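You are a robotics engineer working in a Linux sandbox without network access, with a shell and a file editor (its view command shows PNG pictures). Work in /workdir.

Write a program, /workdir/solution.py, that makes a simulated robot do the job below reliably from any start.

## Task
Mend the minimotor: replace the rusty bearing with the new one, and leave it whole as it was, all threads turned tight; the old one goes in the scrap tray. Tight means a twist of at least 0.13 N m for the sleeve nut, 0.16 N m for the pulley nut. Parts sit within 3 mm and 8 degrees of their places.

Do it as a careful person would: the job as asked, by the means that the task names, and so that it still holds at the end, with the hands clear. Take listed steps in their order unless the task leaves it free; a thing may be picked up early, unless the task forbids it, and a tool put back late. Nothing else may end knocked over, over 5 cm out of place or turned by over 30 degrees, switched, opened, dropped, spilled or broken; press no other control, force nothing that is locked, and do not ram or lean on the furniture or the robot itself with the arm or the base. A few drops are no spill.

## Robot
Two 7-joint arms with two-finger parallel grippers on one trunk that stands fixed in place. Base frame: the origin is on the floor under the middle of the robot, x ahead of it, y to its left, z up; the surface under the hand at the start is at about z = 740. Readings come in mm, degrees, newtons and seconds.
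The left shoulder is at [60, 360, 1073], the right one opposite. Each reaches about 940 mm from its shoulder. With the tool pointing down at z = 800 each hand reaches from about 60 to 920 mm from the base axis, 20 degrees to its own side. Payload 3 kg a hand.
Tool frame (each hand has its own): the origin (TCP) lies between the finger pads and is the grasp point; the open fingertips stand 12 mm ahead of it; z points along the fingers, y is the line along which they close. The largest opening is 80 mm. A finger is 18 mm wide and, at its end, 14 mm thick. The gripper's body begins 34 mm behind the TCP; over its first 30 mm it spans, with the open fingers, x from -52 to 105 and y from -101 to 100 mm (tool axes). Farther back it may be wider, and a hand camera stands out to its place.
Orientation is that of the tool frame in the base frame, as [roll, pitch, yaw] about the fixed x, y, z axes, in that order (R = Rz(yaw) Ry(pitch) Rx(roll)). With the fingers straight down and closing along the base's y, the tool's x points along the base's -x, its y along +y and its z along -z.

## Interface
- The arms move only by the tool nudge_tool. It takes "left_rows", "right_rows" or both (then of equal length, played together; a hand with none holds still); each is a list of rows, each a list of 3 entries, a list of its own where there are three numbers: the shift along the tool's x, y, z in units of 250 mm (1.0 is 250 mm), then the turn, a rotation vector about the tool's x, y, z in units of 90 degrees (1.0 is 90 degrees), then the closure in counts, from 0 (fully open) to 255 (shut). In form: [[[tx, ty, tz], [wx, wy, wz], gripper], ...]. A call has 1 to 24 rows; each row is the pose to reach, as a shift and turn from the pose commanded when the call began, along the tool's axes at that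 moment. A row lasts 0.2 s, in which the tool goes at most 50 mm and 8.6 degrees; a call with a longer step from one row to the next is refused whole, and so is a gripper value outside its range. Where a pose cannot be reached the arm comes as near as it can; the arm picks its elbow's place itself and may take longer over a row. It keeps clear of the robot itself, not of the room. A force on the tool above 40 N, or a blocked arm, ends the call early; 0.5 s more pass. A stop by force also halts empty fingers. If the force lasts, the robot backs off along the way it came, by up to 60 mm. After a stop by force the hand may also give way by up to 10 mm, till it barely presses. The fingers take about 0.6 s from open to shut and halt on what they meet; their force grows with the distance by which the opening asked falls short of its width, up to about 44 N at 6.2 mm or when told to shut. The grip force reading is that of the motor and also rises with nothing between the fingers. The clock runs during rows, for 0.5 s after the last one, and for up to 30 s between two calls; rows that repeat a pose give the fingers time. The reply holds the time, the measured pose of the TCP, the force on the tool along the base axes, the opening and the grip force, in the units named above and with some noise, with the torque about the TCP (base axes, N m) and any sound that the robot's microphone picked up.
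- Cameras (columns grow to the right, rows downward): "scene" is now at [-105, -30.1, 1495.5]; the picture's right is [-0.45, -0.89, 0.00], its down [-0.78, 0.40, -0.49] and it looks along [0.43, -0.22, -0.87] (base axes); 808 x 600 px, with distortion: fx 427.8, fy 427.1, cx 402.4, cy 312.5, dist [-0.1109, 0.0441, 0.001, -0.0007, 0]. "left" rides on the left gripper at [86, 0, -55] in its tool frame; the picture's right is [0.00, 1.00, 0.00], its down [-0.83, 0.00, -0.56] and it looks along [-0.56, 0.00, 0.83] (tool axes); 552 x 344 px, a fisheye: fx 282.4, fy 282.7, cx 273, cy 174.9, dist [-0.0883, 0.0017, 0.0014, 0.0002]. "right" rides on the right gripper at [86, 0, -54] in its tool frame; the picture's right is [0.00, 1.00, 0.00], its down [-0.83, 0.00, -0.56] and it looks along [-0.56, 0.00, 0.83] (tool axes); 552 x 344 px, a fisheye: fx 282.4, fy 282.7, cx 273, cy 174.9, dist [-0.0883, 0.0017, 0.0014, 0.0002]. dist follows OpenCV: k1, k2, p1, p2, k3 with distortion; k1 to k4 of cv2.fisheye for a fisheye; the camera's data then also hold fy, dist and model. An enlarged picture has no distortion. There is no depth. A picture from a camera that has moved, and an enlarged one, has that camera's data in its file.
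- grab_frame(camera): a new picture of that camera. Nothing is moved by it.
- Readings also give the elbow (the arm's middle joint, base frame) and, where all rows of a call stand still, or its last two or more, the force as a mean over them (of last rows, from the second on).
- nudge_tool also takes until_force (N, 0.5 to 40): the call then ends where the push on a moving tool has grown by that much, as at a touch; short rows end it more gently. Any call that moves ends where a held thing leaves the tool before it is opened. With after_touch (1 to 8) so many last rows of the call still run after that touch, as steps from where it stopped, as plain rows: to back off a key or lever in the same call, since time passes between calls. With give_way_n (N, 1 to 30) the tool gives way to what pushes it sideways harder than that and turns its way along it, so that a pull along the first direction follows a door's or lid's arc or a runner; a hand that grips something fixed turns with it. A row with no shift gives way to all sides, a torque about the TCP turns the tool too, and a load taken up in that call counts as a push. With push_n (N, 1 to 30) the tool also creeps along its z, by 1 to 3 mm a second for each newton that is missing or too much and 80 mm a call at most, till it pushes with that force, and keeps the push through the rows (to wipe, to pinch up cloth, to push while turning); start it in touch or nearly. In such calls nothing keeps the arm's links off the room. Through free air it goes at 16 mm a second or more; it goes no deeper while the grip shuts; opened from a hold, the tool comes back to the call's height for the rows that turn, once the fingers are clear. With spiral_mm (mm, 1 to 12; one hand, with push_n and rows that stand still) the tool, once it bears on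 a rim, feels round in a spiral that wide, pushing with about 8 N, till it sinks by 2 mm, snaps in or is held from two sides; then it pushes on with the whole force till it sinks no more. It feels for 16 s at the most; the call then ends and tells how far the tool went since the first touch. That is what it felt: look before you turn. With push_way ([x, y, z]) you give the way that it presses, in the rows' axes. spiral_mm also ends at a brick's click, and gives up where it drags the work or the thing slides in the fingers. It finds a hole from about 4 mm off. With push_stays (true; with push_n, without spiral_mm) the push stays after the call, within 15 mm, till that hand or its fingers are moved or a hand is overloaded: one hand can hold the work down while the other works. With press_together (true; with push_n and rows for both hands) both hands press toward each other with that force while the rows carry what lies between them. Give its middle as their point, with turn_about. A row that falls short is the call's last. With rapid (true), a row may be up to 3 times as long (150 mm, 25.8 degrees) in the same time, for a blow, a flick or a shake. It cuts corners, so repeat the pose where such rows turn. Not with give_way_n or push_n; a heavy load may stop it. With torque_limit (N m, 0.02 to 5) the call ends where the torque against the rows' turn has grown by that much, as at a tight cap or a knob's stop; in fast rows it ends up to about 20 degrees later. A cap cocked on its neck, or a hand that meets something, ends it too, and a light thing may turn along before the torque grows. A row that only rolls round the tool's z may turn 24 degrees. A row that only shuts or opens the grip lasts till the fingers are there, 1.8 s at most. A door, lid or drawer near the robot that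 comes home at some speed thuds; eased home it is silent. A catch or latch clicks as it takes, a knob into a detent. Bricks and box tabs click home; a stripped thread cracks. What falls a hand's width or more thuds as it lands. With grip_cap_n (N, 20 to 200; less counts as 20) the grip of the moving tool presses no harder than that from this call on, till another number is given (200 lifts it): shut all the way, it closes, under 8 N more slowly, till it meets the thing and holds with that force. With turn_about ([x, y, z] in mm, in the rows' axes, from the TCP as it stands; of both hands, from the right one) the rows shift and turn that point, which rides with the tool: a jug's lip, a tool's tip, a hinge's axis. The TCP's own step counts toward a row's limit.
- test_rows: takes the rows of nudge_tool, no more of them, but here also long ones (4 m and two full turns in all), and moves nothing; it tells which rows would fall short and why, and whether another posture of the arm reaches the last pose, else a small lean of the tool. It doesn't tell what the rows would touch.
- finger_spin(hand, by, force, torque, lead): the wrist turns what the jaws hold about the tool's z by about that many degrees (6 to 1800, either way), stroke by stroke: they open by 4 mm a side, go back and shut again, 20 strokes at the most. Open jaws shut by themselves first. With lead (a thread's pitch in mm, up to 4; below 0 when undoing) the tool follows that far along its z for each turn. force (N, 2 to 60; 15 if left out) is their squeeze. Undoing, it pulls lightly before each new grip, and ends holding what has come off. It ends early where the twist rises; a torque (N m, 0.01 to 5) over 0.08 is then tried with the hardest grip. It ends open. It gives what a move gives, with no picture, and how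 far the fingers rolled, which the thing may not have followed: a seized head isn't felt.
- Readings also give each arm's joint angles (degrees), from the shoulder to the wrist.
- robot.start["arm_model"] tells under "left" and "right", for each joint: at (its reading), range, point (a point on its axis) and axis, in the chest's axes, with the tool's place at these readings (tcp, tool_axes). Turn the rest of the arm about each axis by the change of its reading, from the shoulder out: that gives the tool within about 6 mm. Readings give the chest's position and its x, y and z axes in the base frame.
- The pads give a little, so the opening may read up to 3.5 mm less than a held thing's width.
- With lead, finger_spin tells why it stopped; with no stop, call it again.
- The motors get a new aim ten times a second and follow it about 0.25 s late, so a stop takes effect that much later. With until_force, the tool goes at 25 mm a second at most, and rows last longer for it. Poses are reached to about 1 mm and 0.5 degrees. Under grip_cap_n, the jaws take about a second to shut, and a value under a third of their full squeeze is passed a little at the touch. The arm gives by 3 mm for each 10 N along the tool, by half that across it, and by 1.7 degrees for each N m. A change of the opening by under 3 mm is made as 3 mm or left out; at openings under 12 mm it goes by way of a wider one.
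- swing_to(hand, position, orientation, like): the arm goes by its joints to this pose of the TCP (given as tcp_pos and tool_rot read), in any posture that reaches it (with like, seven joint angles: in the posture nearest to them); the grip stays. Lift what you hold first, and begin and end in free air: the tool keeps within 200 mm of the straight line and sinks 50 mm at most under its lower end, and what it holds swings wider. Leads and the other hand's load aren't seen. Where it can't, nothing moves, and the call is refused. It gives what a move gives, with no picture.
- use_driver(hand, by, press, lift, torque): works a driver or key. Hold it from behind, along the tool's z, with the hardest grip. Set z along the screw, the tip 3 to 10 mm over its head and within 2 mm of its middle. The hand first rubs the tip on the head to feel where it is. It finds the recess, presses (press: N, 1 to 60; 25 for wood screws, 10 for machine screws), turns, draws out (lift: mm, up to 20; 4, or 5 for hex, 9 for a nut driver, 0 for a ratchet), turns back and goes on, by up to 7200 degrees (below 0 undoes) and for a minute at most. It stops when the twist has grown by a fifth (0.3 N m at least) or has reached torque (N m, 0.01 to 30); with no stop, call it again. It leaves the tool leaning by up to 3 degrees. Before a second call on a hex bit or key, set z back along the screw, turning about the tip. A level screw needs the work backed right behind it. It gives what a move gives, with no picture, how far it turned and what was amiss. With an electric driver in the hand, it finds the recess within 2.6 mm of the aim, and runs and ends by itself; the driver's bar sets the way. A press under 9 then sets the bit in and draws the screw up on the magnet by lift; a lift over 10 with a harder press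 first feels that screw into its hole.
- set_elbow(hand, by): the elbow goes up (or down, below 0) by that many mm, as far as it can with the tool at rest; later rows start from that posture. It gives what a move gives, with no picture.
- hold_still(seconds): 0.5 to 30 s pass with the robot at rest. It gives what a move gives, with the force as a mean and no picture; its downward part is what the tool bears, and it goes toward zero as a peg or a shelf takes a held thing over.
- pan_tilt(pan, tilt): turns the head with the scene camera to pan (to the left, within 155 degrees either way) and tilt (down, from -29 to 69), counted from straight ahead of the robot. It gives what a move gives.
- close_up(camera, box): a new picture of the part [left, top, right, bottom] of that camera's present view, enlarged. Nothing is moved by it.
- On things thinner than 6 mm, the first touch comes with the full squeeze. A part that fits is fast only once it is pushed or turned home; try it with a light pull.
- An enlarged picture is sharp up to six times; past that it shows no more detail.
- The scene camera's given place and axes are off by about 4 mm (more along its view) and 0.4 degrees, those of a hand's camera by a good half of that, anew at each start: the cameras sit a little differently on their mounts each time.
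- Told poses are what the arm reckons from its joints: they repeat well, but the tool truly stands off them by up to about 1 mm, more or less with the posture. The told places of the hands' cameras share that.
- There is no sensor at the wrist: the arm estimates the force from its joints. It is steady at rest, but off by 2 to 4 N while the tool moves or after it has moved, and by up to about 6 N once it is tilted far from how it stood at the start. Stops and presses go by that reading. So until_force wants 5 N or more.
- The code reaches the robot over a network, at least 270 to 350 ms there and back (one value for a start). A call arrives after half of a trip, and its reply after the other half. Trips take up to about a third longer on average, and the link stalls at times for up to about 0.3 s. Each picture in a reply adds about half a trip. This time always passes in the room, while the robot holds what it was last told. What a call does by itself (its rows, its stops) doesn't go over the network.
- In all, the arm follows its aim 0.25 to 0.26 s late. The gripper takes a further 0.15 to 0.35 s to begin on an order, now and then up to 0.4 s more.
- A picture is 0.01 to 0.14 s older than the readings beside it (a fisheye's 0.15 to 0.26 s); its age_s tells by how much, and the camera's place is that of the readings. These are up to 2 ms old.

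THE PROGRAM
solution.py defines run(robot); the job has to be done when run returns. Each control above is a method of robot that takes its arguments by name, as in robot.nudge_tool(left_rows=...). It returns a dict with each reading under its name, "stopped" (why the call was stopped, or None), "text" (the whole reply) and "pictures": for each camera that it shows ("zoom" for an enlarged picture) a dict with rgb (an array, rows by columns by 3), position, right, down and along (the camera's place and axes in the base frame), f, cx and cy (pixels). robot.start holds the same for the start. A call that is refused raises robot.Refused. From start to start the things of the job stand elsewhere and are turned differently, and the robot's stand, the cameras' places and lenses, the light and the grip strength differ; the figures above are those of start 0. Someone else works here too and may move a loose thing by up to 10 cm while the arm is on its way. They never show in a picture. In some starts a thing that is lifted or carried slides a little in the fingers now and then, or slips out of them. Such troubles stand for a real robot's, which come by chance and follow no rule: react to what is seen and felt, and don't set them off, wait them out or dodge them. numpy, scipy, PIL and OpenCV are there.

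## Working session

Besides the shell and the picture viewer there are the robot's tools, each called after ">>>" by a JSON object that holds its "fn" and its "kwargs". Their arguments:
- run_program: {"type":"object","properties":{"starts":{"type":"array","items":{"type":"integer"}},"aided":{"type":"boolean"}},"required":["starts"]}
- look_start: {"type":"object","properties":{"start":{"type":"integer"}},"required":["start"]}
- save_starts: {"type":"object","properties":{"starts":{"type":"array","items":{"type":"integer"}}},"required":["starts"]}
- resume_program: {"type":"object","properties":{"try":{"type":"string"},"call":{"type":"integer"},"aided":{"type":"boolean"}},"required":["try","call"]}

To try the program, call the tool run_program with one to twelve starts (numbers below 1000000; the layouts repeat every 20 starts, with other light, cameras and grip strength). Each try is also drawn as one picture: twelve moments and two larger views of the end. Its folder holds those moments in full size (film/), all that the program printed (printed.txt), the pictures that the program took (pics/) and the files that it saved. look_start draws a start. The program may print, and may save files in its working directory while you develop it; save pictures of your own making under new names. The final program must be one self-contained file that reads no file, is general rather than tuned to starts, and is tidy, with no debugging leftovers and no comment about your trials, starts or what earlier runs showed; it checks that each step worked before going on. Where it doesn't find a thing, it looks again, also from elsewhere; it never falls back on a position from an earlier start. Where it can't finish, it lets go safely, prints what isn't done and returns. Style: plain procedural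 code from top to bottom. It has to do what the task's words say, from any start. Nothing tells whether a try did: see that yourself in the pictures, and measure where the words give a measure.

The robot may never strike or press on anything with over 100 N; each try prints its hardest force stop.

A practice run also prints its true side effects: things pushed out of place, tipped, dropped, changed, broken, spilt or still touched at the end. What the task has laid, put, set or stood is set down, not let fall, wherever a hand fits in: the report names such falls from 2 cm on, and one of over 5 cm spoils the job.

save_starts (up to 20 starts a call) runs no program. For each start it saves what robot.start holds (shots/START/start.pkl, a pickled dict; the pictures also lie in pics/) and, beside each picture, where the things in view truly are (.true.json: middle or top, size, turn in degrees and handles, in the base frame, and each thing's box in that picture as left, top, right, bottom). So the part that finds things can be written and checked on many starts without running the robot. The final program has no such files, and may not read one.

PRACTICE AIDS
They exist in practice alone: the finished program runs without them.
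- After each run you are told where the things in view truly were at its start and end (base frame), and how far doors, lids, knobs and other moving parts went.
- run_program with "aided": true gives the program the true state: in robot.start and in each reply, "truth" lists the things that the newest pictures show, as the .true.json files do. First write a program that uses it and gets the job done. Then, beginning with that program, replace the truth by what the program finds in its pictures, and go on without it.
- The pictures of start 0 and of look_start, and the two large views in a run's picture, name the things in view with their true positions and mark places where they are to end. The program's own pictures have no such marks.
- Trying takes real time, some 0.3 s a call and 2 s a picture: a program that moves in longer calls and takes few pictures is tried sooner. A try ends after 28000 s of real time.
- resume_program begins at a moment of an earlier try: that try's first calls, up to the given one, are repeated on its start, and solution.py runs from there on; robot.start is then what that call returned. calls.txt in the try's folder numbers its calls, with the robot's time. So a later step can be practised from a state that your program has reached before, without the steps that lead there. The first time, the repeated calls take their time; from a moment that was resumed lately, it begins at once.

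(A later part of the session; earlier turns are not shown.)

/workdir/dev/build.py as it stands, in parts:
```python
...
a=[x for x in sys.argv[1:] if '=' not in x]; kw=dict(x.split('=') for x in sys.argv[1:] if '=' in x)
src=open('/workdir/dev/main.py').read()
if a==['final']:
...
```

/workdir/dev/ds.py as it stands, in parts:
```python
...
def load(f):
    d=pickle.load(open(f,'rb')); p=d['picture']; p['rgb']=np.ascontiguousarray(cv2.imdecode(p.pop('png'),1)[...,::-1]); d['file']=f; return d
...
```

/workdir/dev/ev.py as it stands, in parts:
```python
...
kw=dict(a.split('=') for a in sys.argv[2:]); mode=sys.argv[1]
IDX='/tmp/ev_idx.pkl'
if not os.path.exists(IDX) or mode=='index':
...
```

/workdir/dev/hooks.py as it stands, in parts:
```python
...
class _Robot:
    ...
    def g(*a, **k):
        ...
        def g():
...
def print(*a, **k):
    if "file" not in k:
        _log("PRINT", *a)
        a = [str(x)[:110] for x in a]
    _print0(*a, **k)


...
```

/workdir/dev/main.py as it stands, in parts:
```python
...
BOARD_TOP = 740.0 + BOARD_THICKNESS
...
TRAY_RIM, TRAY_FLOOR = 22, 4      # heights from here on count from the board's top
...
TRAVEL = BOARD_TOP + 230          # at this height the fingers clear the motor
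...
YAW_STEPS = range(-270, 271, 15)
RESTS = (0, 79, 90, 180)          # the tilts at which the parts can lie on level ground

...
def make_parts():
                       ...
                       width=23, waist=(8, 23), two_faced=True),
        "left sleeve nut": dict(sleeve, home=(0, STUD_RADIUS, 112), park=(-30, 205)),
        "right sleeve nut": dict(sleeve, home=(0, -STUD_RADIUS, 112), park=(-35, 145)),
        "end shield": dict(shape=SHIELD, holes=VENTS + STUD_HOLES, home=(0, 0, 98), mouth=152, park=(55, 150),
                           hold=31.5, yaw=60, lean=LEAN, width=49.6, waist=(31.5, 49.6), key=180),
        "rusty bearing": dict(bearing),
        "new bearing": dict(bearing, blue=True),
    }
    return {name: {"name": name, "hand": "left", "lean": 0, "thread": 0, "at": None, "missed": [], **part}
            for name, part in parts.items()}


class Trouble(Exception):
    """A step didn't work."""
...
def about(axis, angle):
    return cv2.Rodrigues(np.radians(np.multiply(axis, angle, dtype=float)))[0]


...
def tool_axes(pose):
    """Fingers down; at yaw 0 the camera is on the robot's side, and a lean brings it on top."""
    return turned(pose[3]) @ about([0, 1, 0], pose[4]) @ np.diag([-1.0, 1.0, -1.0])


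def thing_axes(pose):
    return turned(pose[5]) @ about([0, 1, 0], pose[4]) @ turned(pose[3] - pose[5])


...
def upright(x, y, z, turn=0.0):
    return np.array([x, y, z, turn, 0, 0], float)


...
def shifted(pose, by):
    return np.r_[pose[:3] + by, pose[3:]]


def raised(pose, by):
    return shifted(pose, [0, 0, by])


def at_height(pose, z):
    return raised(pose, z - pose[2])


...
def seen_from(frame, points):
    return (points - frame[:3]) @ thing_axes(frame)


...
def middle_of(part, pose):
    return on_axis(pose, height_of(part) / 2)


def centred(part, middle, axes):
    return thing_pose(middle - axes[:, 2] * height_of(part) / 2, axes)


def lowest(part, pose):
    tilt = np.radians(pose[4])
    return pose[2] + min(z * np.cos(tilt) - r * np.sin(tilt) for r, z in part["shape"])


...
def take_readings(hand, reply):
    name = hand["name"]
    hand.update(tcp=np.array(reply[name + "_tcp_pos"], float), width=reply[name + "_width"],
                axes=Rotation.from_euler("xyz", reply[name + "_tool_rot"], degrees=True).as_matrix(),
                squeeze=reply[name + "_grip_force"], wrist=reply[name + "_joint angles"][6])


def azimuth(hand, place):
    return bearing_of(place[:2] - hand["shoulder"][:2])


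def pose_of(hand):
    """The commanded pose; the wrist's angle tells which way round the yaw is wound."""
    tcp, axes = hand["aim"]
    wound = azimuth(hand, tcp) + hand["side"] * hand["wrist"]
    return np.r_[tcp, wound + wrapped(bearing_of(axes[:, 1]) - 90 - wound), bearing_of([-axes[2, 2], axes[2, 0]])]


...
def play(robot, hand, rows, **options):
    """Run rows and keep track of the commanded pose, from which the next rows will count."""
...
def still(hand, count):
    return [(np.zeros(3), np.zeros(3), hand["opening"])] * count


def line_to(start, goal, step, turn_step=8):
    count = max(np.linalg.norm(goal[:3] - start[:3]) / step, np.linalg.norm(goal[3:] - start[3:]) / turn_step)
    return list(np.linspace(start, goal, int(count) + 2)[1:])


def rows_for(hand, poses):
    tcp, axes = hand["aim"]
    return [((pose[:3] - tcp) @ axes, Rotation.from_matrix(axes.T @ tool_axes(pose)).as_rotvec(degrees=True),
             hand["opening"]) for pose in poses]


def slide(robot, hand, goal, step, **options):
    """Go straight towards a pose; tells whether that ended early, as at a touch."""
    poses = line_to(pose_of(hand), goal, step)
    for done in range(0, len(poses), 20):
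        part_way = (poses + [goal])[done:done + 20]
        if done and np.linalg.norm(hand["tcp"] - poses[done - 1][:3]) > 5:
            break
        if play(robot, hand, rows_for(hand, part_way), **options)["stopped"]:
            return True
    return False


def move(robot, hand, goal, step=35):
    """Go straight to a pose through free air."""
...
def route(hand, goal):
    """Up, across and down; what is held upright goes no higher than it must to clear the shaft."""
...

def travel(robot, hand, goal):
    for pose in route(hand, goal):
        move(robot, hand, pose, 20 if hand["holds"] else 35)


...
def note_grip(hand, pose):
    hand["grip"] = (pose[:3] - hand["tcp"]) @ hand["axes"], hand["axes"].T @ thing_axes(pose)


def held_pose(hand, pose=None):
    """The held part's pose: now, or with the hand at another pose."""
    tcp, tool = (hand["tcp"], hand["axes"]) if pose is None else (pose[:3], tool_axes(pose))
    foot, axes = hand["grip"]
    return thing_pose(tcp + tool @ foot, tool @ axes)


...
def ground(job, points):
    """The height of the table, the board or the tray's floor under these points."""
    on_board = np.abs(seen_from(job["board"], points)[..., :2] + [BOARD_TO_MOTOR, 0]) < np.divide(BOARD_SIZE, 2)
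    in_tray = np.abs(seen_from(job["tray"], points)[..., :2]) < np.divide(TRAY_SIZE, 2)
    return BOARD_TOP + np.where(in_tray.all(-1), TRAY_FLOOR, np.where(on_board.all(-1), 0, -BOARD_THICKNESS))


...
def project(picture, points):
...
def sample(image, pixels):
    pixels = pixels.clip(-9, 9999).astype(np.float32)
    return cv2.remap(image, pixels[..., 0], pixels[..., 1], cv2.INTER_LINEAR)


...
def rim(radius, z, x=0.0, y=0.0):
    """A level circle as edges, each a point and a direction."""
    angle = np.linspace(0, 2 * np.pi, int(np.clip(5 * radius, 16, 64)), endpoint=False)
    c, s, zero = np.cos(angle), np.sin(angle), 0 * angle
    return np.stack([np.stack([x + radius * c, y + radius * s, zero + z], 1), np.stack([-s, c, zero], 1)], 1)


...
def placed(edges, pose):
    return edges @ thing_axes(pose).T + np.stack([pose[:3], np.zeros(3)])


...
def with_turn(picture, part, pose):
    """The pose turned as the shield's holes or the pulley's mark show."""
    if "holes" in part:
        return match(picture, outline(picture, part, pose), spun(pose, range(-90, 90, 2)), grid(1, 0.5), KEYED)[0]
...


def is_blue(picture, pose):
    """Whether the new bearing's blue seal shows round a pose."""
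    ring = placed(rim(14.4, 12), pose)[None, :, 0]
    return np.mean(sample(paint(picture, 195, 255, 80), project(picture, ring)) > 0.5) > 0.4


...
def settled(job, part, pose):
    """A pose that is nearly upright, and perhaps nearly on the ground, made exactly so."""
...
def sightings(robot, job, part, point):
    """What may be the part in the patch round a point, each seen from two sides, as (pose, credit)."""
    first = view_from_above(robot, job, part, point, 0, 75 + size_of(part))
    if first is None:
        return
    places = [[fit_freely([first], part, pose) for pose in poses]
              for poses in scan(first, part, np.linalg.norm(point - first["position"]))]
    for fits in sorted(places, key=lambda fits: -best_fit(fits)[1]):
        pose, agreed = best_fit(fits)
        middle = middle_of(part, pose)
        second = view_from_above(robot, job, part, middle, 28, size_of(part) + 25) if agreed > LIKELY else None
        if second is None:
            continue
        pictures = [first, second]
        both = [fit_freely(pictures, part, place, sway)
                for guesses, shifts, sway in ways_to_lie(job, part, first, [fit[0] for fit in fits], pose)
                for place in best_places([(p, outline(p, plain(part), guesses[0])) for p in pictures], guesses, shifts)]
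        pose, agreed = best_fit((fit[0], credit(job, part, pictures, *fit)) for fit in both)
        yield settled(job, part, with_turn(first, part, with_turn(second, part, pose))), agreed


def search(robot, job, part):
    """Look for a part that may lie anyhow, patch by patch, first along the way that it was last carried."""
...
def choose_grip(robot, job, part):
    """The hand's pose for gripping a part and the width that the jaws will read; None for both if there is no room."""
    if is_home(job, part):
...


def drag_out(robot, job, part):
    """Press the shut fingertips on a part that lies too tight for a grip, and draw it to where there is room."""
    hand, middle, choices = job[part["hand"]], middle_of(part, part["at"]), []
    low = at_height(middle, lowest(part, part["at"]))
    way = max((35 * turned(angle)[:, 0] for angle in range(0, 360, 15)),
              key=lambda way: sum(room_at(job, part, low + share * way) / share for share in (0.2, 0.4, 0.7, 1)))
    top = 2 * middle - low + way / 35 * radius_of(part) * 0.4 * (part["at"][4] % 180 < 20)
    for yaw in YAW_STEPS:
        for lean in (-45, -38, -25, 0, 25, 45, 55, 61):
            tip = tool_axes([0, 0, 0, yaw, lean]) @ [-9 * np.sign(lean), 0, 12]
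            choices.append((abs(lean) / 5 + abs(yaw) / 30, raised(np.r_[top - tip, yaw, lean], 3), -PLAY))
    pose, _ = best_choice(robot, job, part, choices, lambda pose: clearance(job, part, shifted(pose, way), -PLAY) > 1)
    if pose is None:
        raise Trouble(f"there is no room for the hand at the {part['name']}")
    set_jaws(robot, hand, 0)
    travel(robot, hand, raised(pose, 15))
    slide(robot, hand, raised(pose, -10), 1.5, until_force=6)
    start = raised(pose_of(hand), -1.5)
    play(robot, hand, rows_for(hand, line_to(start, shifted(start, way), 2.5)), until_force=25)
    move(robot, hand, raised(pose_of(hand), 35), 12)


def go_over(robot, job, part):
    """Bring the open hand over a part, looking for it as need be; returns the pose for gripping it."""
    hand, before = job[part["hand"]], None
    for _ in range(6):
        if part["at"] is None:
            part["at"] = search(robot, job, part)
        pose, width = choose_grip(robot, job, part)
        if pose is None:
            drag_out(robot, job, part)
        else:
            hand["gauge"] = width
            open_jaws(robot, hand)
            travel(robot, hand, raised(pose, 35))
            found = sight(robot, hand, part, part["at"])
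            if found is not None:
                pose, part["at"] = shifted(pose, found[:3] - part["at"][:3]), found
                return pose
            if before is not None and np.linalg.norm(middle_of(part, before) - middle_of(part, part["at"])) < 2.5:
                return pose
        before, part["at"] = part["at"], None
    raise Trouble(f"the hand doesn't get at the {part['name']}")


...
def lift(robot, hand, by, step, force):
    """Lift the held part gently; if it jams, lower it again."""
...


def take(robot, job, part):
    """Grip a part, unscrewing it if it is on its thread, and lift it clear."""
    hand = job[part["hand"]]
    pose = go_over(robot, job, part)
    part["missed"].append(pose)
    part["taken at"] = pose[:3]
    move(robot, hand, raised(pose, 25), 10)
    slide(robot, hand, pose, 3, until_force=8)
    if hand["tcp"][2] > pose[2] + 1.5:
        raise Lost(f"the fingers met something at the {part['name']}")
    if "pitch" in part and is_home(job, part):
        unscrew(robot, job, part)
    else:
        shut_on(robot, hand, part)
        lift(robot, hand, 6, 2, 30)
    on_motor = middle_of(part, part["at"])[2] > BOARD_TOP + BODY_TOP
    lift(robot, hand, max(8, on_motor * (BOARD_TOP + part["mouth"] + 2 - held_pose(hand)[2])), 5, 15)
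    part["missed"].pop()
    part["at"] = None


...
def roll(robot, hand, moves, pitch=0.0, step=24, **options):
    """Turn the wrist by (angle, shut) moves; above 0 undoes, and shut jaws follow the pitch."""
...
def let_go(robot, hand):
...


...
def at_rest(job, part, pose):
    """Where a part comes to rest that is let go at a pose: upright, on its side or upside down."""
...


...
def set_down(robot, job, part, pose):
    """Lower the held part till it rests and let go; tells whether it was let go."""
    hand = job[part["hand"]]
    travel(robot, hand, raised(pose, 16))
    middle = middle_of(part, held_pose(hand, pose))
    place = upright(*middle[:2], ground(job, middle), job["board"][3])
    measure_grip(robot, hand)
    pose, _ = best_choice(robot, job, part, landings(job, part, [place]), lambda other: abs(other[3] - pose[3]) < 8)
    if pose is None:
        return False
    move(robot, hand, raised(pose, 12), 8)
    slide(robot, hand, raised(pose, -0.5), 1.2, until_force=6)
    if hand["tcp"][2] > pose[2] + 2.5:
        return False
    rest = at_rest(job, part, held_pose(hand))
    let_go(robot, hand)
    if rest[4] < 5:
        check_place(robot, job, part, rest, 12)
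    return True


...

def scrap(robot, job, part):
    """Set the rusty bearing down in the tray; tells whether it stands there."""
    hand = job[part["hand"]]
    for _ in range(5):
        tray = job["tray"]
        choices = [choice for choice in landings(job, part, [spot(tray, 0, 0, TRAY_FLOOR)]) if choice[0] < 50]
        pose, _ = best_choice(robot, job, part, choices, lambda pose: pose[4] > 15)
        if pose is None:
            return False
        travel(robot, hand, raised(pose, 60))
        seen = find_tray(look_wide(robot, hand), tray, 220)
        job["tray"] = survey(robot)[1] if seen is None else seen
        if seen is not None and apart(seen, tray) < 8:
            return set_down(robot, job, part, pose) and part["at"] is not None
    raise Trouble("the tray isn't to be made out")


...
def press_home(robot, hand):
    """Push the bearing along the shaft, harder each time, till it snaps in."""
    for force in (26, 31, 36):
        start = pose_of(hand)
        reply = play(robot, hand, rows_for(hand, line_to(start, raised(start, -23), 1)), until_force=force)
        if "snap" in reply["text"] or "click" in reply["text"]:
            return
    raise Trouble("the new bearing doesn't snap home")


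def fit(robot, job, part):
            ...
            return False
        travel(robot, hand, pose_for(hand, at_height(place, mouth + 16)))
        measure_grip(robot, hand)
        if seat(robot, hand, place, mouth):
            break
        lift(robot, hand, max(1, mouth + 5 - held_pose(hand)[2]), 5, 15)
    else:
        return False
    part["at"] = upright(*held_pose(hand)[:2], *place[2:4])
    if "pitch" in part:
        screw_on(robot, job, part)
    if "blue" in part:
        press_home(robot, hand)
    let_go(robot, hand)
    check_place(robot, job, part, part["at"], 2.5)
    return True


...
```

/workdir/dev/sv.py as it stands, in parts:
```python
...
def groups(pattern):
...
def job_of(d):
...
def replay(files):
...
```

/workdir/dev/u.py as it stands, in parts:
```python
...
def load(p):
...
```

```bash
cd /workdir/dev; cat > ev2.py <<'E'
# record all fits (pose, agreed, credit) per group so that credit rules can be tried quickly
from sv import *
idx=pickle.load(open('/tmp/ev_idx.pkl','rb'))
sel=[g for g in idx if g[0] in('hard','easy','false','missed') and 'shield' not in g[3]][int(sys.argv[1])::2]
c0=M.credit; rec=[]; out_all=[]
def credit(job,part,pictures,pose,agreed):
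    rec.append((pose,agreed,pictures[1]['file'])); return c0(job,part,pictures,pose,agreed)
M.credit=credit
import sv
l0=sv.load
def load2(f):
    d=l0(f); d['picture']['file']=f; return d
sv.load=load2
for kind,files,x,name in sel:
    rec=[]; sv.replay(files); out_all.append((kind,files,x,name,rec))
pickle.dump(out_all,open(f'/tmp/ev2_{sys.argv[1]}.pkl','wb'))
E
export OMP_NUM_THREADS=1 OPENBLAS_NUM_THREADS=1; (python3 ev2.py 0 & python3 ev2.py 1; wait) > /tmp/ev2.log 2>&1 &
sleep 1; cd /workdir; grep -n "STOP" runs/031_start15/log.txt | cut -c1-330 | tail -5; grep -n "doesn't reach" runs/031_start16/log.txt | head -3;  n=$(grep -n "doesn't reach" runs/031_start16/log.txt | head -1 | cut -d: -f1); sed -n "$((n-14)),$((n))p" runs/031_start16/log.txt | sed -E 's/ F \[[^]]*\] M \[[^]]*\]//' | cut -c1-260
```

```text
586: 341  630.0       . l 12r {'until_force': 6} [424.4, 250.0, 792.0] [-179.8, -0.2, 149.9] F [-0.1, 2.2, 0.2] M [-0.19, -0.09, 0.11] w 18.5 g 44.8 j7 36.7 J [-61, 36, 64, 151, -73, 33, 37] E [228, 514, 1307] STOP stopped in row 12 (left hand): the force on the tool changed by as much as was asked; the commanded pose now lies o
884: 525  964.2         . r 6r  [456.0, -244.7, 988.6] [180.0, -5.9, -89.1] F [-1.7, 1.4, -1.1] M [-0.05, -0.25, 0.16] w 79.8 g 0.1 j7 -33.4 J [-87, 48, 110, 144, -53, 72, -33] E [148, -573, 1304] STOP stopped in row 4 (right hand): the arm was blocked; the commanded pose is now the measured one 
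903: 534  975.4         . r 5r  [365.0, -288.9, 988.0] [-179.5, -26.5, -93.8] F [-1.8, 1.6, -1.6] M [-0.19, -0.17, 0.18] w 79.8 g 0.0 j7 -20.8 J [-94, 50, 124, 155, -55, 91, -21] E [113, -578, 1310] STOP stopped in row 3 (right hand): the arm was blocked (forearm on something outside); the commanded pose is now the measured one 
912: 536  978.5   . r 13r  [367.1, -291.8, 990.6] [180.0, -26.1, -95.8] F [-1.9, 0.8, -1.1] M [-0.13, -0.21, 0.05] w 79.8 g 0.0 j7 -21.8 J [-97, 47, 125, 154, -52, 88, -22] E [102, -566, 1323] STOP stopped in row 2 (right hand): the arm was blocked; the commanded pose is now the measured one 
917: 538  981.0   . r 13r  [372.8, -301.8, 1000.7] [-179.8, -24.1, -102.1] F [-2.5, 1.0, -0.1] M [-0.06, -0.28, 0.12] w 79.8 g 0.1 j7 -19.2 J [-99, 48, 125, 153, -50, 90, -19] E [94, -574, 1318] STOP stopped in row 3 (right hand): the arm was blocked (forearm on something outside); the commanded pose is now the measured one 
262: 153  296.5     ! set_down OutOfReach the left hand doesn't reach [485. 255. 987.]
263: 153  296.5   ! park OutOfReach the left hand doesn't reach [485. 255. 987.]
264: 153  296.5 ! handle OutOfReach the left hand doesn't reach [485. 255. 987.]
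 145  287.1     . l 5r {'until_force': 30} [369.0, 159.4, 802.8] [179.9, 36.4, 136.1] w 27.6 g 40.7 j7 -174.0 J [29, 10, 4, 155, 164, 22, -174] E [175, 290, 1370]  
 146  288.6     . l 3r {'until_force': 15} [369.2, 159.4, 810.2] [179.9, 36.5, 136.1] w 27.6 g 40.7 j7 -173.1 J [29, 8, 4, 155, 163, 20, -173] E [168, 293, 1374]  
 146  288.6   > park pulley
 147  288.6     . test every row is in reach
 148  288.6     . test every row is in reach
 149  288.6     . test every row is in reach
 149  288.6     > set_down pulley [485.48 255.41 785.3  -43.93   0.09]
 150  292.7       . l 10r  [370.1, 159.9, 987.1] [-179.8, 36.5, 136.3] w 27.6 g 41.0 j7 -119.5 J [79, -28, -31, 160, 116, -17, -120] E [85, 455, 1384]  
 151  294.4       . l 9r  [423.5, 204.9, 985.9] [-179.9, 19.7, 136.2] w 27.6 g 41.1 j7 -186.0 J [102, -16, -75, 133, 163, -33, -186] E [152, 407, 1383]  
 151  294.4          text: left hand out of reach, approached as far as the arm can: row 4 (row 4: joint 5, 6 at its end (1 is at the shoulder); short by 5.0 mm and 1.0 degrees)
 152  295.5       . l 5r  [424.2, 205.7, 985.4] [-179.9, 19.7, 136.2] w 27.6 g 40.7 j7 -186.0 J [102, -16, -75, 133, 163, -33, -186] E [152, 408, 1383]  
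 152  295.5          text: left hand out of reach, approached as far as the arm can: row 1 (row 1: joint 5, 6 at its end (1 is at the shoulder); short by 19.0 mm and 5.0 degrees)
 153  296.5       . l 5r  [424.8, 206.4, 984.2] [179.7, 19.3, 136.0] w 27.6 g 41.3 j7 -186.0 J [103, -15, -76, 133, 163, -33, -186] E [153, 405, 1383]  
 153  296.5          text: left hand out of reach, approached as far as the arm can: row 1 (row 1: joint 5, 6 at its end (1 is at the shoulder); short by 19.0 mm and 5.0 degrees)
 153  296.5     ! set_down OutOfReach the left hand doesn't reach [485. 255. 987.]
```

```bash
cd /workdir; cat dev/ik.py; python3 - <<'E'
import pickle,numpy as np
s=pickle.load(open('/workdir/shots/0/start.pkl','rb'))
for k,v in s['arm_model']['right'].items(): print(k,np.round(v,2).tolist() if not isinstance(v,str) else v)
print([k for k in s])
E
sed -n '/> search rusty/,$p' runs/031_start15/log.txt | grep "^ *[0-9]* *[0-9.]* *\. r" | sed -E 's/ F \[[^]]*\] M \[[^]]*\]//; s/ w .* j7 [-0-9.]*//; s/ +/ /g' | cut -c1-140 | tail -32
```

```text
import sys; sys.path.insert(0,'/workdir/dev')
from u import *
from scipy.optimize import least_squares
st=pickle.load(open('/workdir/shots/0/start.pkl','rb')); AM=st['arm_model']; CH=np.array(st['chest position'])
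def fk(h,q):
    m=AM[h]; R=np.eye(3); t=np.zeros(3); pts=[]
    rs=Rot.from_rotvec(np.array(m['axis'])*(np.array(q)-m['at'])[:,None],degrees=True).as_matrix()
    for r,p in zip(rs,np.array(m['point'])):
        pts.append(R@p+t+CH)
        t=t+R@(p-r@p); R=R@r
    return R@np.array(m['tcp'])+t+CH, R@np.array(m['tool_axes']).T, pts
def ik(h,p,R,q0=None):
    m=AM[h]; lo,hi=np.array(m['range']).T+np.array([[4],[-4]])
    q0=np.array(m['at']) if q0 is None else q0
    def f(q):
        a,B,_=fk(h,q); return np.r_[a-p,5*Rot.from_matrix(R.T@B).as_rotvec(degrees=True),0.01*q[2],0.002*q[4]]
    r=least_squares(f,np.clip(q0,lo+1e-3,hi-1e-3),bounds=(lo,hi),max_nfev=40); return r.x,np.linalg.norm(r.fun[:6])
def tilted(yaw,t):
    return down(yaw,0)@Rot.from_euler('y',t,degrees=True).as_matrix()
if __name__=='__main__':
    np.set_printoptions(precision=0, suppress=True, linewidth=200)
    print(np.round(tilted(0,42),2), np.round(down(0,42),2))
    for h,ps,yaws in (('left',[(455,-5,885),(555,195,885),(455,195,885),(555,-5,885),(485,160,790),(585,360,790)],range(-240,91,30)),('right',[(455,-5,870),(555,195,870),(455,195,870),(555,-5,870),(330,-200,772),(330,100,772),(560,-250,772),(600,100,772)],range(-90,241,30))):
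        for p in ps:
            out=[]
            for yaw in yaws:
                q0=np.array(AM[h]['at']); az=np.degrees(np.arctan2(p[1]-AM[h]['point'][0][1],p[0]-60))
                q0[6]=(yaw-az) if h=='left' else -(yaw-az); q0[0]=-az if h=='left' else az
                q,e=ik(h,np.array(p,float),tilted(yaw,42),q0); m=AM[h]; lo,hi=np.array(m['range']).T
                out.append('%d:%s'%(yaw,'x' if e>1 else '%d(j%d)'%(min(np.minimum(q-lo,hi-q)),np.minimum(q-lo,hi-q).argmin()+1)))
            print(h,p,' '.join(out))
at [3.95, -4.03, 3.2, 115.58, 0.25, 68.4, 7.07]
range [[-164.0, 164.0], [-99.0, 99.0], [-164.0, 164.0], [6.0, 174.0], [-164.0, 164.0], [-33.0, 179.0], [-209.0, 119.0]]
point [[60.0, -360.0, 0.0], [60.0, -360.0, 0.0], [37.8, -361.5, 315.2], [119.5, -351.3, 321.0], [504.0, -303.3, 256.6], [504.0, -303.3, 256.6], [591.4, -292.5, 149.7]]
axis [[0.0, 0.0, 1.0], [-0.07, 1.0, 0.0], [-0.07, -0.0, 1.0], [-0.12, 0.99, -0.0], [0.92, 0.11, -0.37], [-0.12, 0.99, 0.0], [0.0, 0.0, -1.0]]
 457 864.1 . r 5r [441.8, -159.5, 987.0] [179.9, -5.8, -89.8] J [-6, -14, 35, 145, 4, 50, -64] E [53, -312, 1396] 
 460 867.5 . r 2r [443.1, -190.0, 986.7] [179.9, -5.9, -89.9] J [-6, -16, 32, 147, 4, 50, -68] E [43, -314, 1396] 
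 463 871.7 . r 6r [377.7, -314.8, 986.6] [-180.0, -6.0, -105.4] J [-10, -35, 22, 163, 9, 53, -72] E [-54, -309, 1375] 
 466 877.4 . r 13r [465.9, 83.7, 987.2] [-179.6, -33.9, -105.1] J [21, 43, 44, 78, -35, 105, -7] E [280, -213, 1265] 
 469 881.9 . r 10r [332.9, 32.8, 987.7] [179.9, -5.8, -164.8] J [-2, -6, 56, 135, 11, 54, 31] E [76, -292, 1392] 
 472 885.5 . r 3r [379.0, 34.2, 986.4] [179.9, -6.3, -165.0] J [-4, 3, 55, 129, 2, 55, 34] E [129, -298, 1386] 
 475 889.4 . r 5r [493.7, 55.8, 987.4] [179.9, -33.9, -164.7] J [7, 42, 45, 81, -10, 96, 37] E [308, -272, 1267] 
 478 895.9 . r 20r [524.5, 46.9, 987.4] [-179.9, -7.3, -7.9] J [-21, 40, 74, 110, -51, 63, -99] E [293, -365, 1302] 
 479 897.1 . r 2r [527.2, 46.5, 986.9] [179.8, -5.9, -0.2] J [-22, 42, 75, 109, -52, 64, -106] E [301, -371, 1293] 
 482 904.1 . r 20r [362.5, 30.4, 986.9] [-179.9, -5.7, -157.5] J [-26, -2, 77, 131, 6, 54, 25] E [102, -291, 1389] 
 483 905.3 . r 2r [354.5, 29.7, 987.1] [179.9, -6.2, -164.9] J [-24, -6, 76, 132, 11, 55, 29] E [83, -283, 1389] 
 486 908.9 . r 3r [347.9, 52.3, 987.2] [-179.8, -6.1, -179.8] J [-26, 2, 80, 131, 4, 53, 52] E [119, -298, 1388] 
 489 912.6 . r 3r [345.1, 69.8, 986.5] [-179.8, -6.1, 165.1] J [-20, 7, 75, 129, -1, 51, 71] E [142, -304, 1384] 
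 492 916.6 . r 6r [494.4, 34.4, 987.4] [179.9, -34.0, 165.2] J [-13, 39, 59, 98, -4, 78, 60] E [304, -345, 1290] 
 495 920.5 . r 5r [359.0, 35.3, 986.7] [179.8, -5.9, 179.8] J [-34, -9, 84, 132, 17, 54, 40] E [71, -269, 1386] 
 498 924.5 . r 5r [465.3, 47.5, 986.4] [179.9, -6.1, -164.9] J [-78, -26, 116, 113, 28, 64, 10] E [96, -178, 1342] 
 501 929.4 . r 9r [435.6, -57.7, 987.4] [-179.7, -6.0, -105.0] J [-70, 7, 110, 134, -13, 54, -26] E [136, -344, 1390] 
 504 933.5 . r 5r [396.4, 12.7, 986.4] [179.8, -34.2, -105.1] J [-74, -30, 120, 108, 8, 87, -35] E [77, -155, 1327] 
 507 938.0 . r 10r [248.3, -8.0, 987.7] [180.0, -5.7, -165.0] J [-69, 26, 129, 149, -19, 54, 61] E [152, -423, 1380] 
 510 943.2 . r 11r [445.1, -196.1, 986.5] [179.9, -6.1, -89.9] J [-80, 45, 109, 143, -51, 70, -27] E [174, -549, 1314] 
 513 946.5 . r 2r [444.3, -163.2, 986.7] [179.9, -6.2, -90.0] J [-73, 43, 107, 141, -49, 69, -25] E [192, -526, 1322] 
 516 950.9 . r 6r [504.6, -34.3, 987.3] [180.0, -6.1, -60.0] J [-38, 42, 86, 120, -52, 70, -48] E [279, -428, 1306] 
 519 954.7 . r 5r [507.5, -131.0, 986.9] [-179.8, -33.8, -59.9] J [-45, 27, 88, 128, -62, 78, -45] E [222, -406, 1353] 
 522 958.5 . r 7r [436.6, -192.5, 987.0] [179.8, -5.8, -90.0] J [-80, 45, 110, 144, -50, 70, -27] E [170, -549, 1315] 
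 525 964.2 . r 6r [456.0, -244.7, 988.6] [180.0, -5.9, -89.1] J [-87, 48, 110, 144, -53, 72, -33] E [148, -573, 1304] STOP stopped in row 4 
 526 965.4 . r 2r [455.9, -243.8, 986.5] [180.0, -6.0, -89.0] J [-87, 48, 110, 144, -54, 72, -33] E [149, -572, 1304] 
 528 967.5 . r 5r [455.9, -205.1, 987.1] [179.9, -34.0, -89.7] J [-63, 23, 100, 134, -47, 84, -28] E [183, -424, 1369] 
 531 970.7 . r 4r [387.2, -266.0, 987.2] [179.9, -33.9, -89.7] J [-85, 39, 119, 149, -54, 91, -22] E [147, -522, 1343] 
 534 975.4 . r 5r [365.0, -288.9, 988.0] [-179.5, -26.5, -93.8] J [-94, 50, 124, 155, -55, 91, -21] E [113, -578, 1310] STOP stopped in row 
 535 976.6 . r 2r [365.5, -288.9, 987.8] [-180.0, -26.6, -93.5] J [-94, 50, 123, 155, -55, 91, -21] E [115, -577, 1311] 
 536 978.5 . r 13r [367.1, -291.8, 990.6] [180.0, -26.1, -95.8] J [-97, 47, 125, 154, -52, 88, -22] E [102, -566, 1323] STOP stopped in row 
 538 981.0 . r 13r [372.8, -301.8, 1000.7] [-179.8, -24.1, -102.1] J [-99, 48, 125, 153, -50, 90, -19] E [94, -574, 1318] STOP stopped in roTraceback (most recent call last):
  File "<stdin>", line 3, in <module>
    return _wrapfunc(a, 'round', decimals=decimals, out=out)
    return _wrapit(obj, method, *args, **kwds)
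    result = getattr(arr, method)(*args, **kwds)
numpy._core._exceptions._UFuncOutputCastingError: Cannot cast ufunc 'multiply' output from dtype('float64') to dtype('bool') with casting rule 'same_kind'
```

```bash
cd /workdir; cat > /tmp/post.py <<'E'
import glob,re,numpy as np,sys
from scipy.spatial.transform import Rotation as R
np.set_printoptions(precision=0,suppress=True,linewidth=200)
res=[]
for f in sorted(glob.glob('/workdir/runs/%s/log.txt'%sys.argv[1])):
    rows={'l':[],'r':[]}; my=None
    for l in open(f):
        m=re.search(r'motor \[ *([-\d.]+) +([-\d.]+)',l)
        if m: my=float(m[2])
        m=re.search(r'\. ([lr]) \d+r.*?\[([-\d., ]+)\] \[([-\d., ]+)\] F .* J \[(.*?)\] E \[(.*?)\]',l)
        if m: rows[m[1]].append([float(x) for g in m.groups()[1:] for x in g.split(',')])
    if not rows['l'] or my is None: continue
    out=f[14:-8]
    for h,s in (('l',1),('r',-1)):
        a=np.array(rows[h]); J=a[:,6:13]; ax=R.from_euler('xyz',a[:,3:6],degrees=True).as_matrix()
        yaw=np.degrees(np.arctan2(ax[:,1,1],ax[:,0,1]))-90; az=np.degrees(np.arctan2(a[:,1]-360*s,a[:,0]-60))
        w=lambda x:(x+180)%360-180
        res.append(np.c_[w(yaw-az-s*J[:,6]),w(yaw-az-s*(J[:,6]+J[:,4]*np.cos(np.radians(J[:,5]))))])
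        out+=f" | {h} j3 {J[:,2].min():.0f}..{J[:,2].max():.0f} j5 {J[:,4].min():.0f}..{J[:,4].max():.0f} j6min {J[:,5].min():.0f}"
    print(out,'wall gap',(np.array(rows['r'])[:,14]-(my-725)).min())
r=np.abs(np.concatenate(res)); print(np.percentile(r,[50,90,99,100],axis=0))
E
python3 /tmp/post.py '03[01]_start*'
```

```text
030_start0 | l j3 -12..36 j5 -30..57 j6min 7 | r j3 -63..47 j5 -44..95 j6min 42 wall gap 164.67999999999995
030_start10 | l j3 -14..32 j5 -38..47 j6min 7 | r j3 6..140 j5 -56..95 j6min 36 wall gap 97.75
030_start3 | l j3 -48..38 j5 -40..62 j6min -2 | r j3 18..121 j5 -36..40 j6min 9 wall gap 287.36
030_start5 | l j3 -7..43 j5 -33..42 j6min 16 | r j3 5..46 j5 -55..51 j6min 13 wall gap 273.85
030_start6 | l j3 -101..34 j5 -45..62 j6min 16 | r j3 2..44 j5 -30..8 j6min 59 wall gap 230.55999999999995
030_start7 | l j3 -137..78 j5 -94..52 j6min 7 | r j3 6..51 j5 -130..52 j6min 16 wall gap 206.13
030_start8 | l j3 -125..42 j5 -158..64 j6min 3 | r j3 15..122 j5 -48..90 j6min 37 wall gap 342.77
030_start9 | l j3 -58..143 j5 -108..66 j6min -2 | r j3 7..50 j5 -41..52 j6min 23 wall gap 164.87
031_start11 | l j3 -41..163 j5 -57..109 j6min 5 | r j3 10..76 j5 -57..54 j6min 8 wall gap 255.33000000000004
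031_start12 | l j3 -18..163 j5 -135..136 j6min -33 | r j3 6..51 j5 -34..78 j6min 30 wall gap 290.74
031_start13 | l j3 -20..151 j5 -96..137 j6min 0 | r j3 5..46 j5 -28..63 j6min 31 wall gap 184.06999999999994
031_start15 | l j3 -14..126 j5 -135..31 j6min -19 | r j3 9..129 j5 -62..68 j6min 38 wall gap 101.42999999999995
031_start16 | l j3 -138..30 j5 -9..164 j6min -33 | r j3 11..48 j5 -19..8 j6min 51 wall gap 315.31999999999994
031_start17 | l j3 -18..134 j5 -44..78 j6min -23 | r j3 8..124 j5 -45..92 j6min 15 wall gap 217.0
031_start18 | l j3 -14..141 j5 -96..43 j6min 4 | r j3 -11..45 j5 -30..49 j6min 14 wall gap 348.45000000000005
031_start20 | l j3 -16..139 j5 -61..85 j6min 7 | r j3 8..54 j5 -16..77 j6min 30 wall gap 333.12
[[ 12.   2.]
 [ 49.  26.]
 [ 94.  55.]
 [176.  78.]]
```

```bash
cd /workdir; n=$(grep -n "> drag_out" runs/031_start11/log.txt | head -1 | cut -d: -f1); sed -n "$((n-6)),$((n+16))p" runs/031_start11/log.txt | sed -E 's/ M \[[^]]*\]//; s/ E \[[^]]*\]//' | cut -c1-230; grep -c "> drag_out" runs/031_start*/log.txt | grep -v ":0"; cat /tmp/ev2.log; ls /tmp/ev2_*
```

```text
  73  171.1         . l 15r  [424.3, 239.2, 987.1] [180.0, -6.4, 104.7] F [-0.4, -0.3, -0.7] w 80.0 g 0.1 j7 -53.0 J [14, -20, 7, 152, -4, 51, -53]  
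  74  171.1         view m021 slant 28 rel [-10.56  71.44   4.46] [('pulley nut', [444.0, 167.0, 764.0], 151.0, [28.0, 28.0, 14.0])]
  74  171.1         SIGHTING s021 pulley nut credit 0.63 pose [ 444.04  167.08  757.   -147.11    0.      0.  ] middle [444.04 167.08 764.25] cpu 1.6
  74  171.1       < search [ 444.04  167.08  757.   -147.11    0.      0.  ]
  74  171.1       > choose_grip pulley nut
  74  171.1       < choose_grip (None,None)
  74  171.1       > drag_out pulley nut
  75  171.1         . test every row is in reach
  76  171.1         . test every row is in reach
  77  177.7         . l 1r  [423.6, 239.1, 987.1] [180.0, -6.0, 104.8] F [-0.6, 0.6, 0.3] w 0.0 g 26.8 j7 -53.2 J [14, -20, 7, 153, -3, 51, -53]  
  78  179.9         . l 7r  [444.1, 173.0, 987.3] [-179.7, 38.1, 105.5] F [0.4, -0.1, 1.8] w 0.0 g 27.6 j7 -101.8 J [39, -20, -18, 158, 57, 29, -102]  
  79  182.1         . l 7r  [444.6, 173.4, 804.0] [-179.8, 38.1, 105.3] F [1.7, -1.4, 1.0] w 0.0 g 27.1 j7 -150.1 J [44, 16, -21, 148, 105, 36, -150]  
  80  185.8         . l 18r {'until_force': 6} [443.7, 173.3, 786.3] [-179.8, 38.0, 105.3] F [1.0, 0.4, 1.3] w 0.0 g 26.6 j7 -153.0 J [43, 19, -21, 147, 108, 37, -153] STOP stopped in row 15 (left hand): the force on the tool chan
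  81  189.8         . l 15r {'until_force': 25} [443.9, 208.2, 785.1] [179.6, 38.1, 104.4] F [1.7, -1.2, 1.6] w 0.0 g 27.4 j7 -155.5 J [40, 19, -23, 149, 104, 39, -156]  
  82  191.4         . l 4r  [443.7, 208.7, 819.8] [-179.9, 38.1, 104.8] F [0.3, 0.3, 1.2] w 0.0 g 27.9 j7 -148.8 J [41, 12, -24, 151, 98, 36, -149]  
  82  191.4       > search pulley nut
  83  191.4         . test every row is in reach
  84  193.7         . l 6r  [443.9, 208.3, 986.8] [-180.0, 37.7, 104.8] F [2.0, -1.0, 1.1] w 0.0 g 27.3 j7 -103.5 J [34, -22, -19, 159, 52, 32, -104]  
  85  196.6         . l 10r  [453.9, 168.9, 988.0] [179.5, -34.2, 105.5] F [-0.2, 0.2, -0.4] w 0.0 g 27.4 j7 -29.3 J [19, 3, 16, 127, -22, 78, -29]  
  86  198.4         . l 1r  [453.7, 169.0, 987.9] [179.6, -34.1, 105.5] F [-0.1, 0.2, -0.5] w 79.5 g 0.0 j7 -29.4 J [19, 3, 16, 127, -22, 78, -29]  
  87  198.4         view m022 slant 0 rel [-10.95 113.03   0.  ] [('pulley nut', [445.0, 167.0, 764.0], 149.0, [28.0, 28.0, 14.0])]
  88  198.4         . test every row is in reach
  89  201.7         . l 5r  [425.2, 238.9, 986.7] [-180.0, -5.9, 104.7] F [1.0, -1.0, 0.2] w 79.5 g 0.0 j7 -52.7 J [16, -20, 5, 152, -4, 51, -53]  
runs/031_start11/log.txt:7
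runs/031_start12/log.txt:2
runs/031_start13/log.txt:1
runs/031_start17/log.txt:1ls: cannot access '/tmp/ev2_*': No such file or directory
```

```bash
cd /workdir/dev; cp main.py /tmp/main_before.py; cat > /tmp/edit1.py <<'E'
s=open('/workdir/dev/main.py').read()
def rep(a,b):
    global s
    assert s.count(a)==1,(s.count(a),a)
    s=s.replace(a,b)
rep('''squeeze=reply[name + "_grip_force"], wrist=reply[name + "_joint angles"][6])''','''squeeze=reply[name + "_grip_force"], joints=reply[name + "_joint angles"])''')
rep('''    """The commanded pose; the wrist's angle tells which way round the yaw is wound."""
    tcp, axes = hand["aim"]
    wound = azimuth(hand, tcp) + hand["side"] * hand["wrist"]
''','''    """The commanded pose; the wrist's angles tell which way round the yaw is wound."""
    (tcp, axes), (twist, bend, wrist) = hand["aim"], hand["joints"][4:]
    wound = azimuth(hand, tcp) + hand["side"] * (wrist + twist * np.cos(np.radians(bend)))
''')
rep('''def travel(robot, hand, goal):
    for pose in route(hand, goal):
        move(robot, hand, pose, 20 if hand["holds"] else 35)
''','''def swing_over(robot, hand, goal):
    """Go by the joints to high over a pose, into a posture with the elbow up and the arm untwisted."""
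    goal, heading = at_height(goal, max(goal[2], TRAVEL + 70)), azimuth(hand, goal)
    slide(robot, hand, at_height(pose_of(hand), goal[2]), 20)
    like = [-hand["side"] * heading, 0, 0, 130, 0, 60, hand["side"] * (goal[3] - heading)]
    angles = Rotation.from_matrix(tool_axes(goal)).as_euler("xyz", degrees=True)
    try:
        reply = robot.swing_to(hand=hand["name"], position=goal[:3].tolist(), orientation=angles.tolist(),
                               like=[float(angle) for angle in like])
    except robot.Refused:
        return
    take_readings(hand, reply)
    hand["aim"] = hand["tcp"], hand["axes"]


def travel(robot, hand, goal):
    """Go to a pose by the route; an arm that has wound itself up, or falls short on the way, swings there."""
    if abs(hand["joints"][2]) > 75 and not hand["holds"] and len(route(hand, goal)) + (goal[2] >= TRAVEL) > 1:
        swing_over(robot, hand, goal)
    try:
        for pose in route(hand, goal):
            move(robot, hand, pose, 20 if hand["holds"] else 35)
    except OutOfReach:
        swing_over(robot, hand, goal)
        for pose in route(hand, goal):
            move(robot, hand, pose, 20)
''')
rep('''    start = raised(pose_of(hand), -1.5)
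    play(robot, hand, rows_for(hand, line_to(start, shifted(start, way), 2.5)), until_force=25)
''','''    rows = still(hand, 6) + rows_for(hand, line_to(pose_of(hand), shifted(pose_of(hand), way), 2.5))
    play(robot, hand, rows, push_n=8, push_way=(-hand["axes"][2]).tolist())
''')
# two like faces
rep('''def lowest(part, pose):''','''def turned_over(part, pose):
    return centred(part, middle_of(part, pose), thing_axes(pose) @ about([1, 0, 0], 180))


def lowest(part, pose):''')
rep('''    ring = placed(rim(14.4, 12), pose)[None, :, 0]''','''    ring = placed(rim(14.4, 12 * (seen_from(pose, picture["position"])[2] > 6)), pose)[None, :, 0]''')
rep('''        yield settled(job, part, with_turn(first, part, with_turn(second, part, pose))), agreed''',
'''        if "two_faced" in part and thing_axes(pose)[:, 2] @ part["up"] < 0:
            pose = turned_over(part, pose)
        yield settled(job, part, with_turn(first, part, with_turn(second, part, pose))), agreed''')
rep('''    part["taken at"] = pose[:3]
''','''    part["taken at"], part["up"] = pose[:3], UP
''')
rep('''    rest = at_rest(job, part, held_pose(hand))
    let_go(robot, hand)
''','''    rest = at_rest(job, part, held_pose(hand))
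    part["up"] = thing_axes(rest)[:, 2]
    let_go(robot, hand)
''')
rep('''"thread": 0, "at": None, "missed": [], **part}''','''"thread": 0, "at": None, "up": UP, "missed": [], **part}''')
rep('''RESTS = (0, 79, 90, 180) ''','''UP = np.array([0.0, 0.0, 1.0])
RESTS = (0, 79, 90, 180) ''')
rep('''    """Push the bearing along the shaft, harder each time, till it snaps in."""''','''    """Push the bearing along the shaft, harder each time; tells whether it snapped in."""''')
rep('''            return
    raise Trouble("the new bearing doesn't snap home")
''','''            return True
    return False
''')
rep('''    if "blue" in part:
        press_home(robot, hand)
''','''    if "blue" in part and not press_home(robot, hand):
        note_grip(hand, turned_over(part, part["at"]))      # its faces look alike, but it snaps one way up only
        lift(robot, hand, mouth + 5 - place[2], 3, 30)
        part["at"] = None
        return False
''')
rep('''    part["at"] = upright(*held_pose(hand)[:2], *place[2:4])
    if "pitch" in part:''','''    part["at"] = upright(*held_pose(hand)[:2], *place[2:4])
    if "pitch" in part:''')
rep('''        try:
            take(robot, job, part)
''','''        try:
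            if part["at"] is None:
                part["at"] = search(robot, job, part)
            if deliver is scrap and in_tray(job, part) and choose_grip(robot, job, part)[0] is None:
                return
            take(robot, job, part)
''')
rep('''def scrap(robot, job, part):''','''def in_tray(job, part):
    floor = ground(job, middle_of(part, part["at"]))
    return floor == BOARD_TOP + TRAY_FLOOR and lowest(part, part["at"]) < floor + 4


def scrap(robot, job, part):''')
open('/workdir/dev/main.py','w').write(s)
E
sleep 200; cat /tmp/ev2.log; ls /tmp/ev2_*
```

```text
ls: cannot access '/tmp/ev2_*': No such file or directory
```

```bash
cd /workdir/dev; sed -i 's/ and len(route(hand, goal)) + (goal\[2\] >= TRAVEL) > 1:/ and apart(goal, hand["tcp"]) > 20:/' /tmp/edit1.py; python3 /tmp/edit1.py; python3 -c "import main"; sleep 420; ls /tmp/ev2_*; cat /tmp/ev2.log
```

```text
/tmp/ev2_0.pkl
/tmp/ev2_1.pkl
```

```bash
cd /workdir/dev; cat > ev3.py <<'E'
from sv import *
data=[g for h in (0,1) for g in pickle.load(open(f'/tmp/ev2_{h}.pkl','rb'))]
rows=[]
for kind,files,x,name,rec in data:
    if not rec: continue
    d0=load(files[0]); job=job_of(d0); part=job['parts'][name]; cache={}
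    by={}
    for pose,a,f in rec: by.setdefault(f,[]).append((pose,a))
    for f,fits in by.items():
        pics=[d0['picture'],load(f)['picture']]
        fits=sorted(fits,key=lambda q:-q[1])[:8]
        cs=[M.credit(job,part,pics,p,a) for p,a in fits]; k=int(np.argmax(cs)); pose=fits[k][0]
        if cs[k]<0.14: continue
        mid=M.middle_of(part,pose); err=np.linalg.norm(mid-x['centre']) if x else 99
        corners=np.array(part['shape']); pts=np.concatenate([M.placed(M.rim(r,z),pose)[:,0] for r,z in (corners+np.roll(corners,1,0))/2]); pts=mid+0.85*(pts-mid)
        feats=[]
        for p in pics:
            c=np.log(M.sample(p['rgb'],M.project(p,pts[None]))[0]+10.); feats.append([np.median(c[:,0]-c[:,1]),np.median(c[:,2]-c[:,1]),np.median(c[:,1])])
        rows.append((name.replace('left ','').replace('right ',''),err<6,cs[k],pose[4],mid-job['board'][:3],M.lowest(part,pose)-M.ground(job,mid),np.mean(feats,0),files[0][15:-4]))
pickle.dump(rows,open('/tmp/ev3.pkl','wb'))
for n in sorted({r[0] for r in rows}):
    T=[r for r in rows if r[0]==n and r[1]]; F=[r for r in rows if r[0]==n and not r[1]]
    f=np.array([r[6] for r in T]); print(n,len(T),'true credit',np.percentile([r[2] for r in T],[0,10,50]),'R/G',np.percentile(f[:,0],[0,50,100]),'B/G',np.percentile(f[:,1],[0,50,100]),'G',np.exp(np.percentile(f[:,2],[0,50,100])).round())
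    for r in sorted(F,key=lambda r:-r[2])[:14]:
        if r[2]>0.17: print(f'    false {r[2]:.2f} t{r[3]:.0f}',r[4].round(),f'low {r[5]:.0f}',r[6][:2],round(np.exp(r[6][2])),r[7])
E
python3 ev3.py
```

```text
collar 23 true credit [0.31 0.38 0.5 ] R/G [0.31 0.37 0.43] B/G [-0.67 -0.59 -0.46] G [ 80.  90. 126.]
    false 0.23 t76 [ 59.   8. 123.] low 110 [-0.03  0.01] 84 30_start7/m215
    false 0.21 t79 [87. -1. 13.] low 0 [-0.03 -0.01] 20 30_start9/m150
    false 0.20 t79 [87. -1. 13.] low 0 [-0.03 -0.01] 20 30_start9/m150
    false 0.18 t79 [87.  1. 16.] low 3 [-0.01  0.02] 23 30_start7/m219
new bearing 26 true credit [0.24 0.36 0.52] R/G [-0.12 -0.05  0.09] B/G [-0.1   0.01  0.11] G [ 68.  87. 102.]
    false 0.20 t72 [ 66.   1. 112.] low 91 [-0.1   0.04] 44 31_start11/m177
    false 0.19 t71 [ 60.   1. 123.] low 103 [-0.03 -0.  ] 62 30_start5/m070
pulley 33 true credit [0.27 0.33 0.44] R/G [-0.1  -0.03  0.07] B/G [-0.04 -0.    0.1 ] G [21. 59. 82.]
pulley nut 35 true credit [0.28 0.35 0.53] R/G [0.13 0.2  0.28] B/G [-0.82 -0.76 -0.69] G [ 69. 118. 176.]
    false 0.28 t86 [-45.  44.  17.] low 3 [-0.03 -0.07] 172 30_start9/m247
    false 0.21 t92 [43. 43. 36.] low 22 [ 0.03 -0.1 ] 86 31_start18/m020
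    false 0.20 t90 [47. 46. 15.] low 1 [-0.01 -0.11] 165 30_start9/m252
    false 0.20 t90 [ 47. -48.  16.] low 3 [-0.02 -0.1 ] 123 30_start9/m244
rusty bearing 14 true credit [0.2  0.3  0.49] R/G [0.12 0.24 0.36] B/G [-0.31 -0.2  -0.06] G [51. 61. 69.]
    false 0.38 t109 [ 62.  -1. 114.] low 93 [ 0.   -0.03] 34 31_start15/m080
    false 0.37 t108 [ 64.  -1. 114.] low 93 [ 0.   -0.05] 40 30_start8/m104
    false 0.25 t109 [ 65.  -1. 111.] low 90 [0. 0.] 34 31_start17/m075
    false 0.22 t5 [ -2.  -0. 165.] low 157 [-0.01 -0.03] 80 31_start15/m085
    false 0.21 t90 [ -57. -276.   25.] low 1 [ 0.84 -0.16] 54 31_start17/m067
    false 0.21 t0 [ -1.  -0. 166.] low 160 [-0.01 -0.02] 82 31_start17/m079
    false 0.21 t83 [ 251. -172.    3.] low -1 [-0.   -0.02] 192 30_start10/m083
    false 0.21 t110 [ 66.   1. 103.] low 82 [-0.03  0.02] 63 30_start5/m059
    false 0.20 t90 [ -60. -283.   24.] low -0 [ 0.76 -0.13] 80 30_start10/m067
    false 0.20 t90 [ -59. -276.   23.] low -1 [ 0.84 -0.14] 63 30_start10/m060
    false 0.19 t79 [-132. -312.   23.] low 2 [ 0.1 -0.3] 167 30_start0/m075
    false 0.19 t72 [ 60.   1. 125.] low 104 [ 0.   -0.07] 61 30_start8/m101
    false 0.18 t90 [  33. -294.   22.] low -2 [ 0.89 -0.16] 56 31_start17/m084
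    false 0.17 t90 [  99. -325.   24.] low 4 [ 0.12 -0.28] 159 30_start10/m071
sleeve nut 64 true credit [0.16 0.37 0.51] R/G [-0.06 -0.02  0.08] B/G [-0.1  -0.04  0.01] G [101. 137. 186.]
    false 0.31 t87 [52. 38. 28.] low 19 [ 0.08 -0.16] 98 31_start18/m126
    false 0.29 t88 [53. 39. 31.] low 22 [ 0.04 -0.15] 92 30_start3/m062
    false 0.29 t161 [ 18. -55. 153.] low 135 [-0.04  0.04] 96 31_start11/m059
    false 0.27 t164 [ 50.  45. 108.] low 90 [ 0.23 -0.36] 63 31_start13/m067
    false 0.21 t79 [-139.  325.    8.] low -1 [-0.01 -0.24] 150 31_start11/m099
    false 0.21 t178 [  47. -102.   15.] low -2 [ 0.06 -0.15] 22 31_start12/m079
    false 0.21 t163 [ 50.  44. 110.] low 92 [ 0.22 -0.36] 65 31_start13/m145
    false 0.21 t74 [ -58. -293.   21.] low 7 [ 0.77 -0.19] 66 31_start13/m201
    false 0.20 t81 [ -68. -268.   19.] low 6 [ 0.89 -0.17] 48 31_start11/m119
    false 0.20 t95 [55. 43. 22.] low 11 [ 0.1  -0.22] 117 31_start11/m054
    false 0.20 t79 [   8. -216.   12.] low -1 [ 0.84 -0.13] 51 31_start11/m119
    false 0.20 t79 [-138.  325.   11.] low 2 [-0.01 -0.27] 156 30_start3/m057
    false 0.19 t96 [-39.  53.  28.] low 16 [ 0.04 -0.12] 120 30_start6/m049
    false 0.19 t90 [235. -87.  -8.] low -1 [ 0.   -0.04] 46 31_start13/m178
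```

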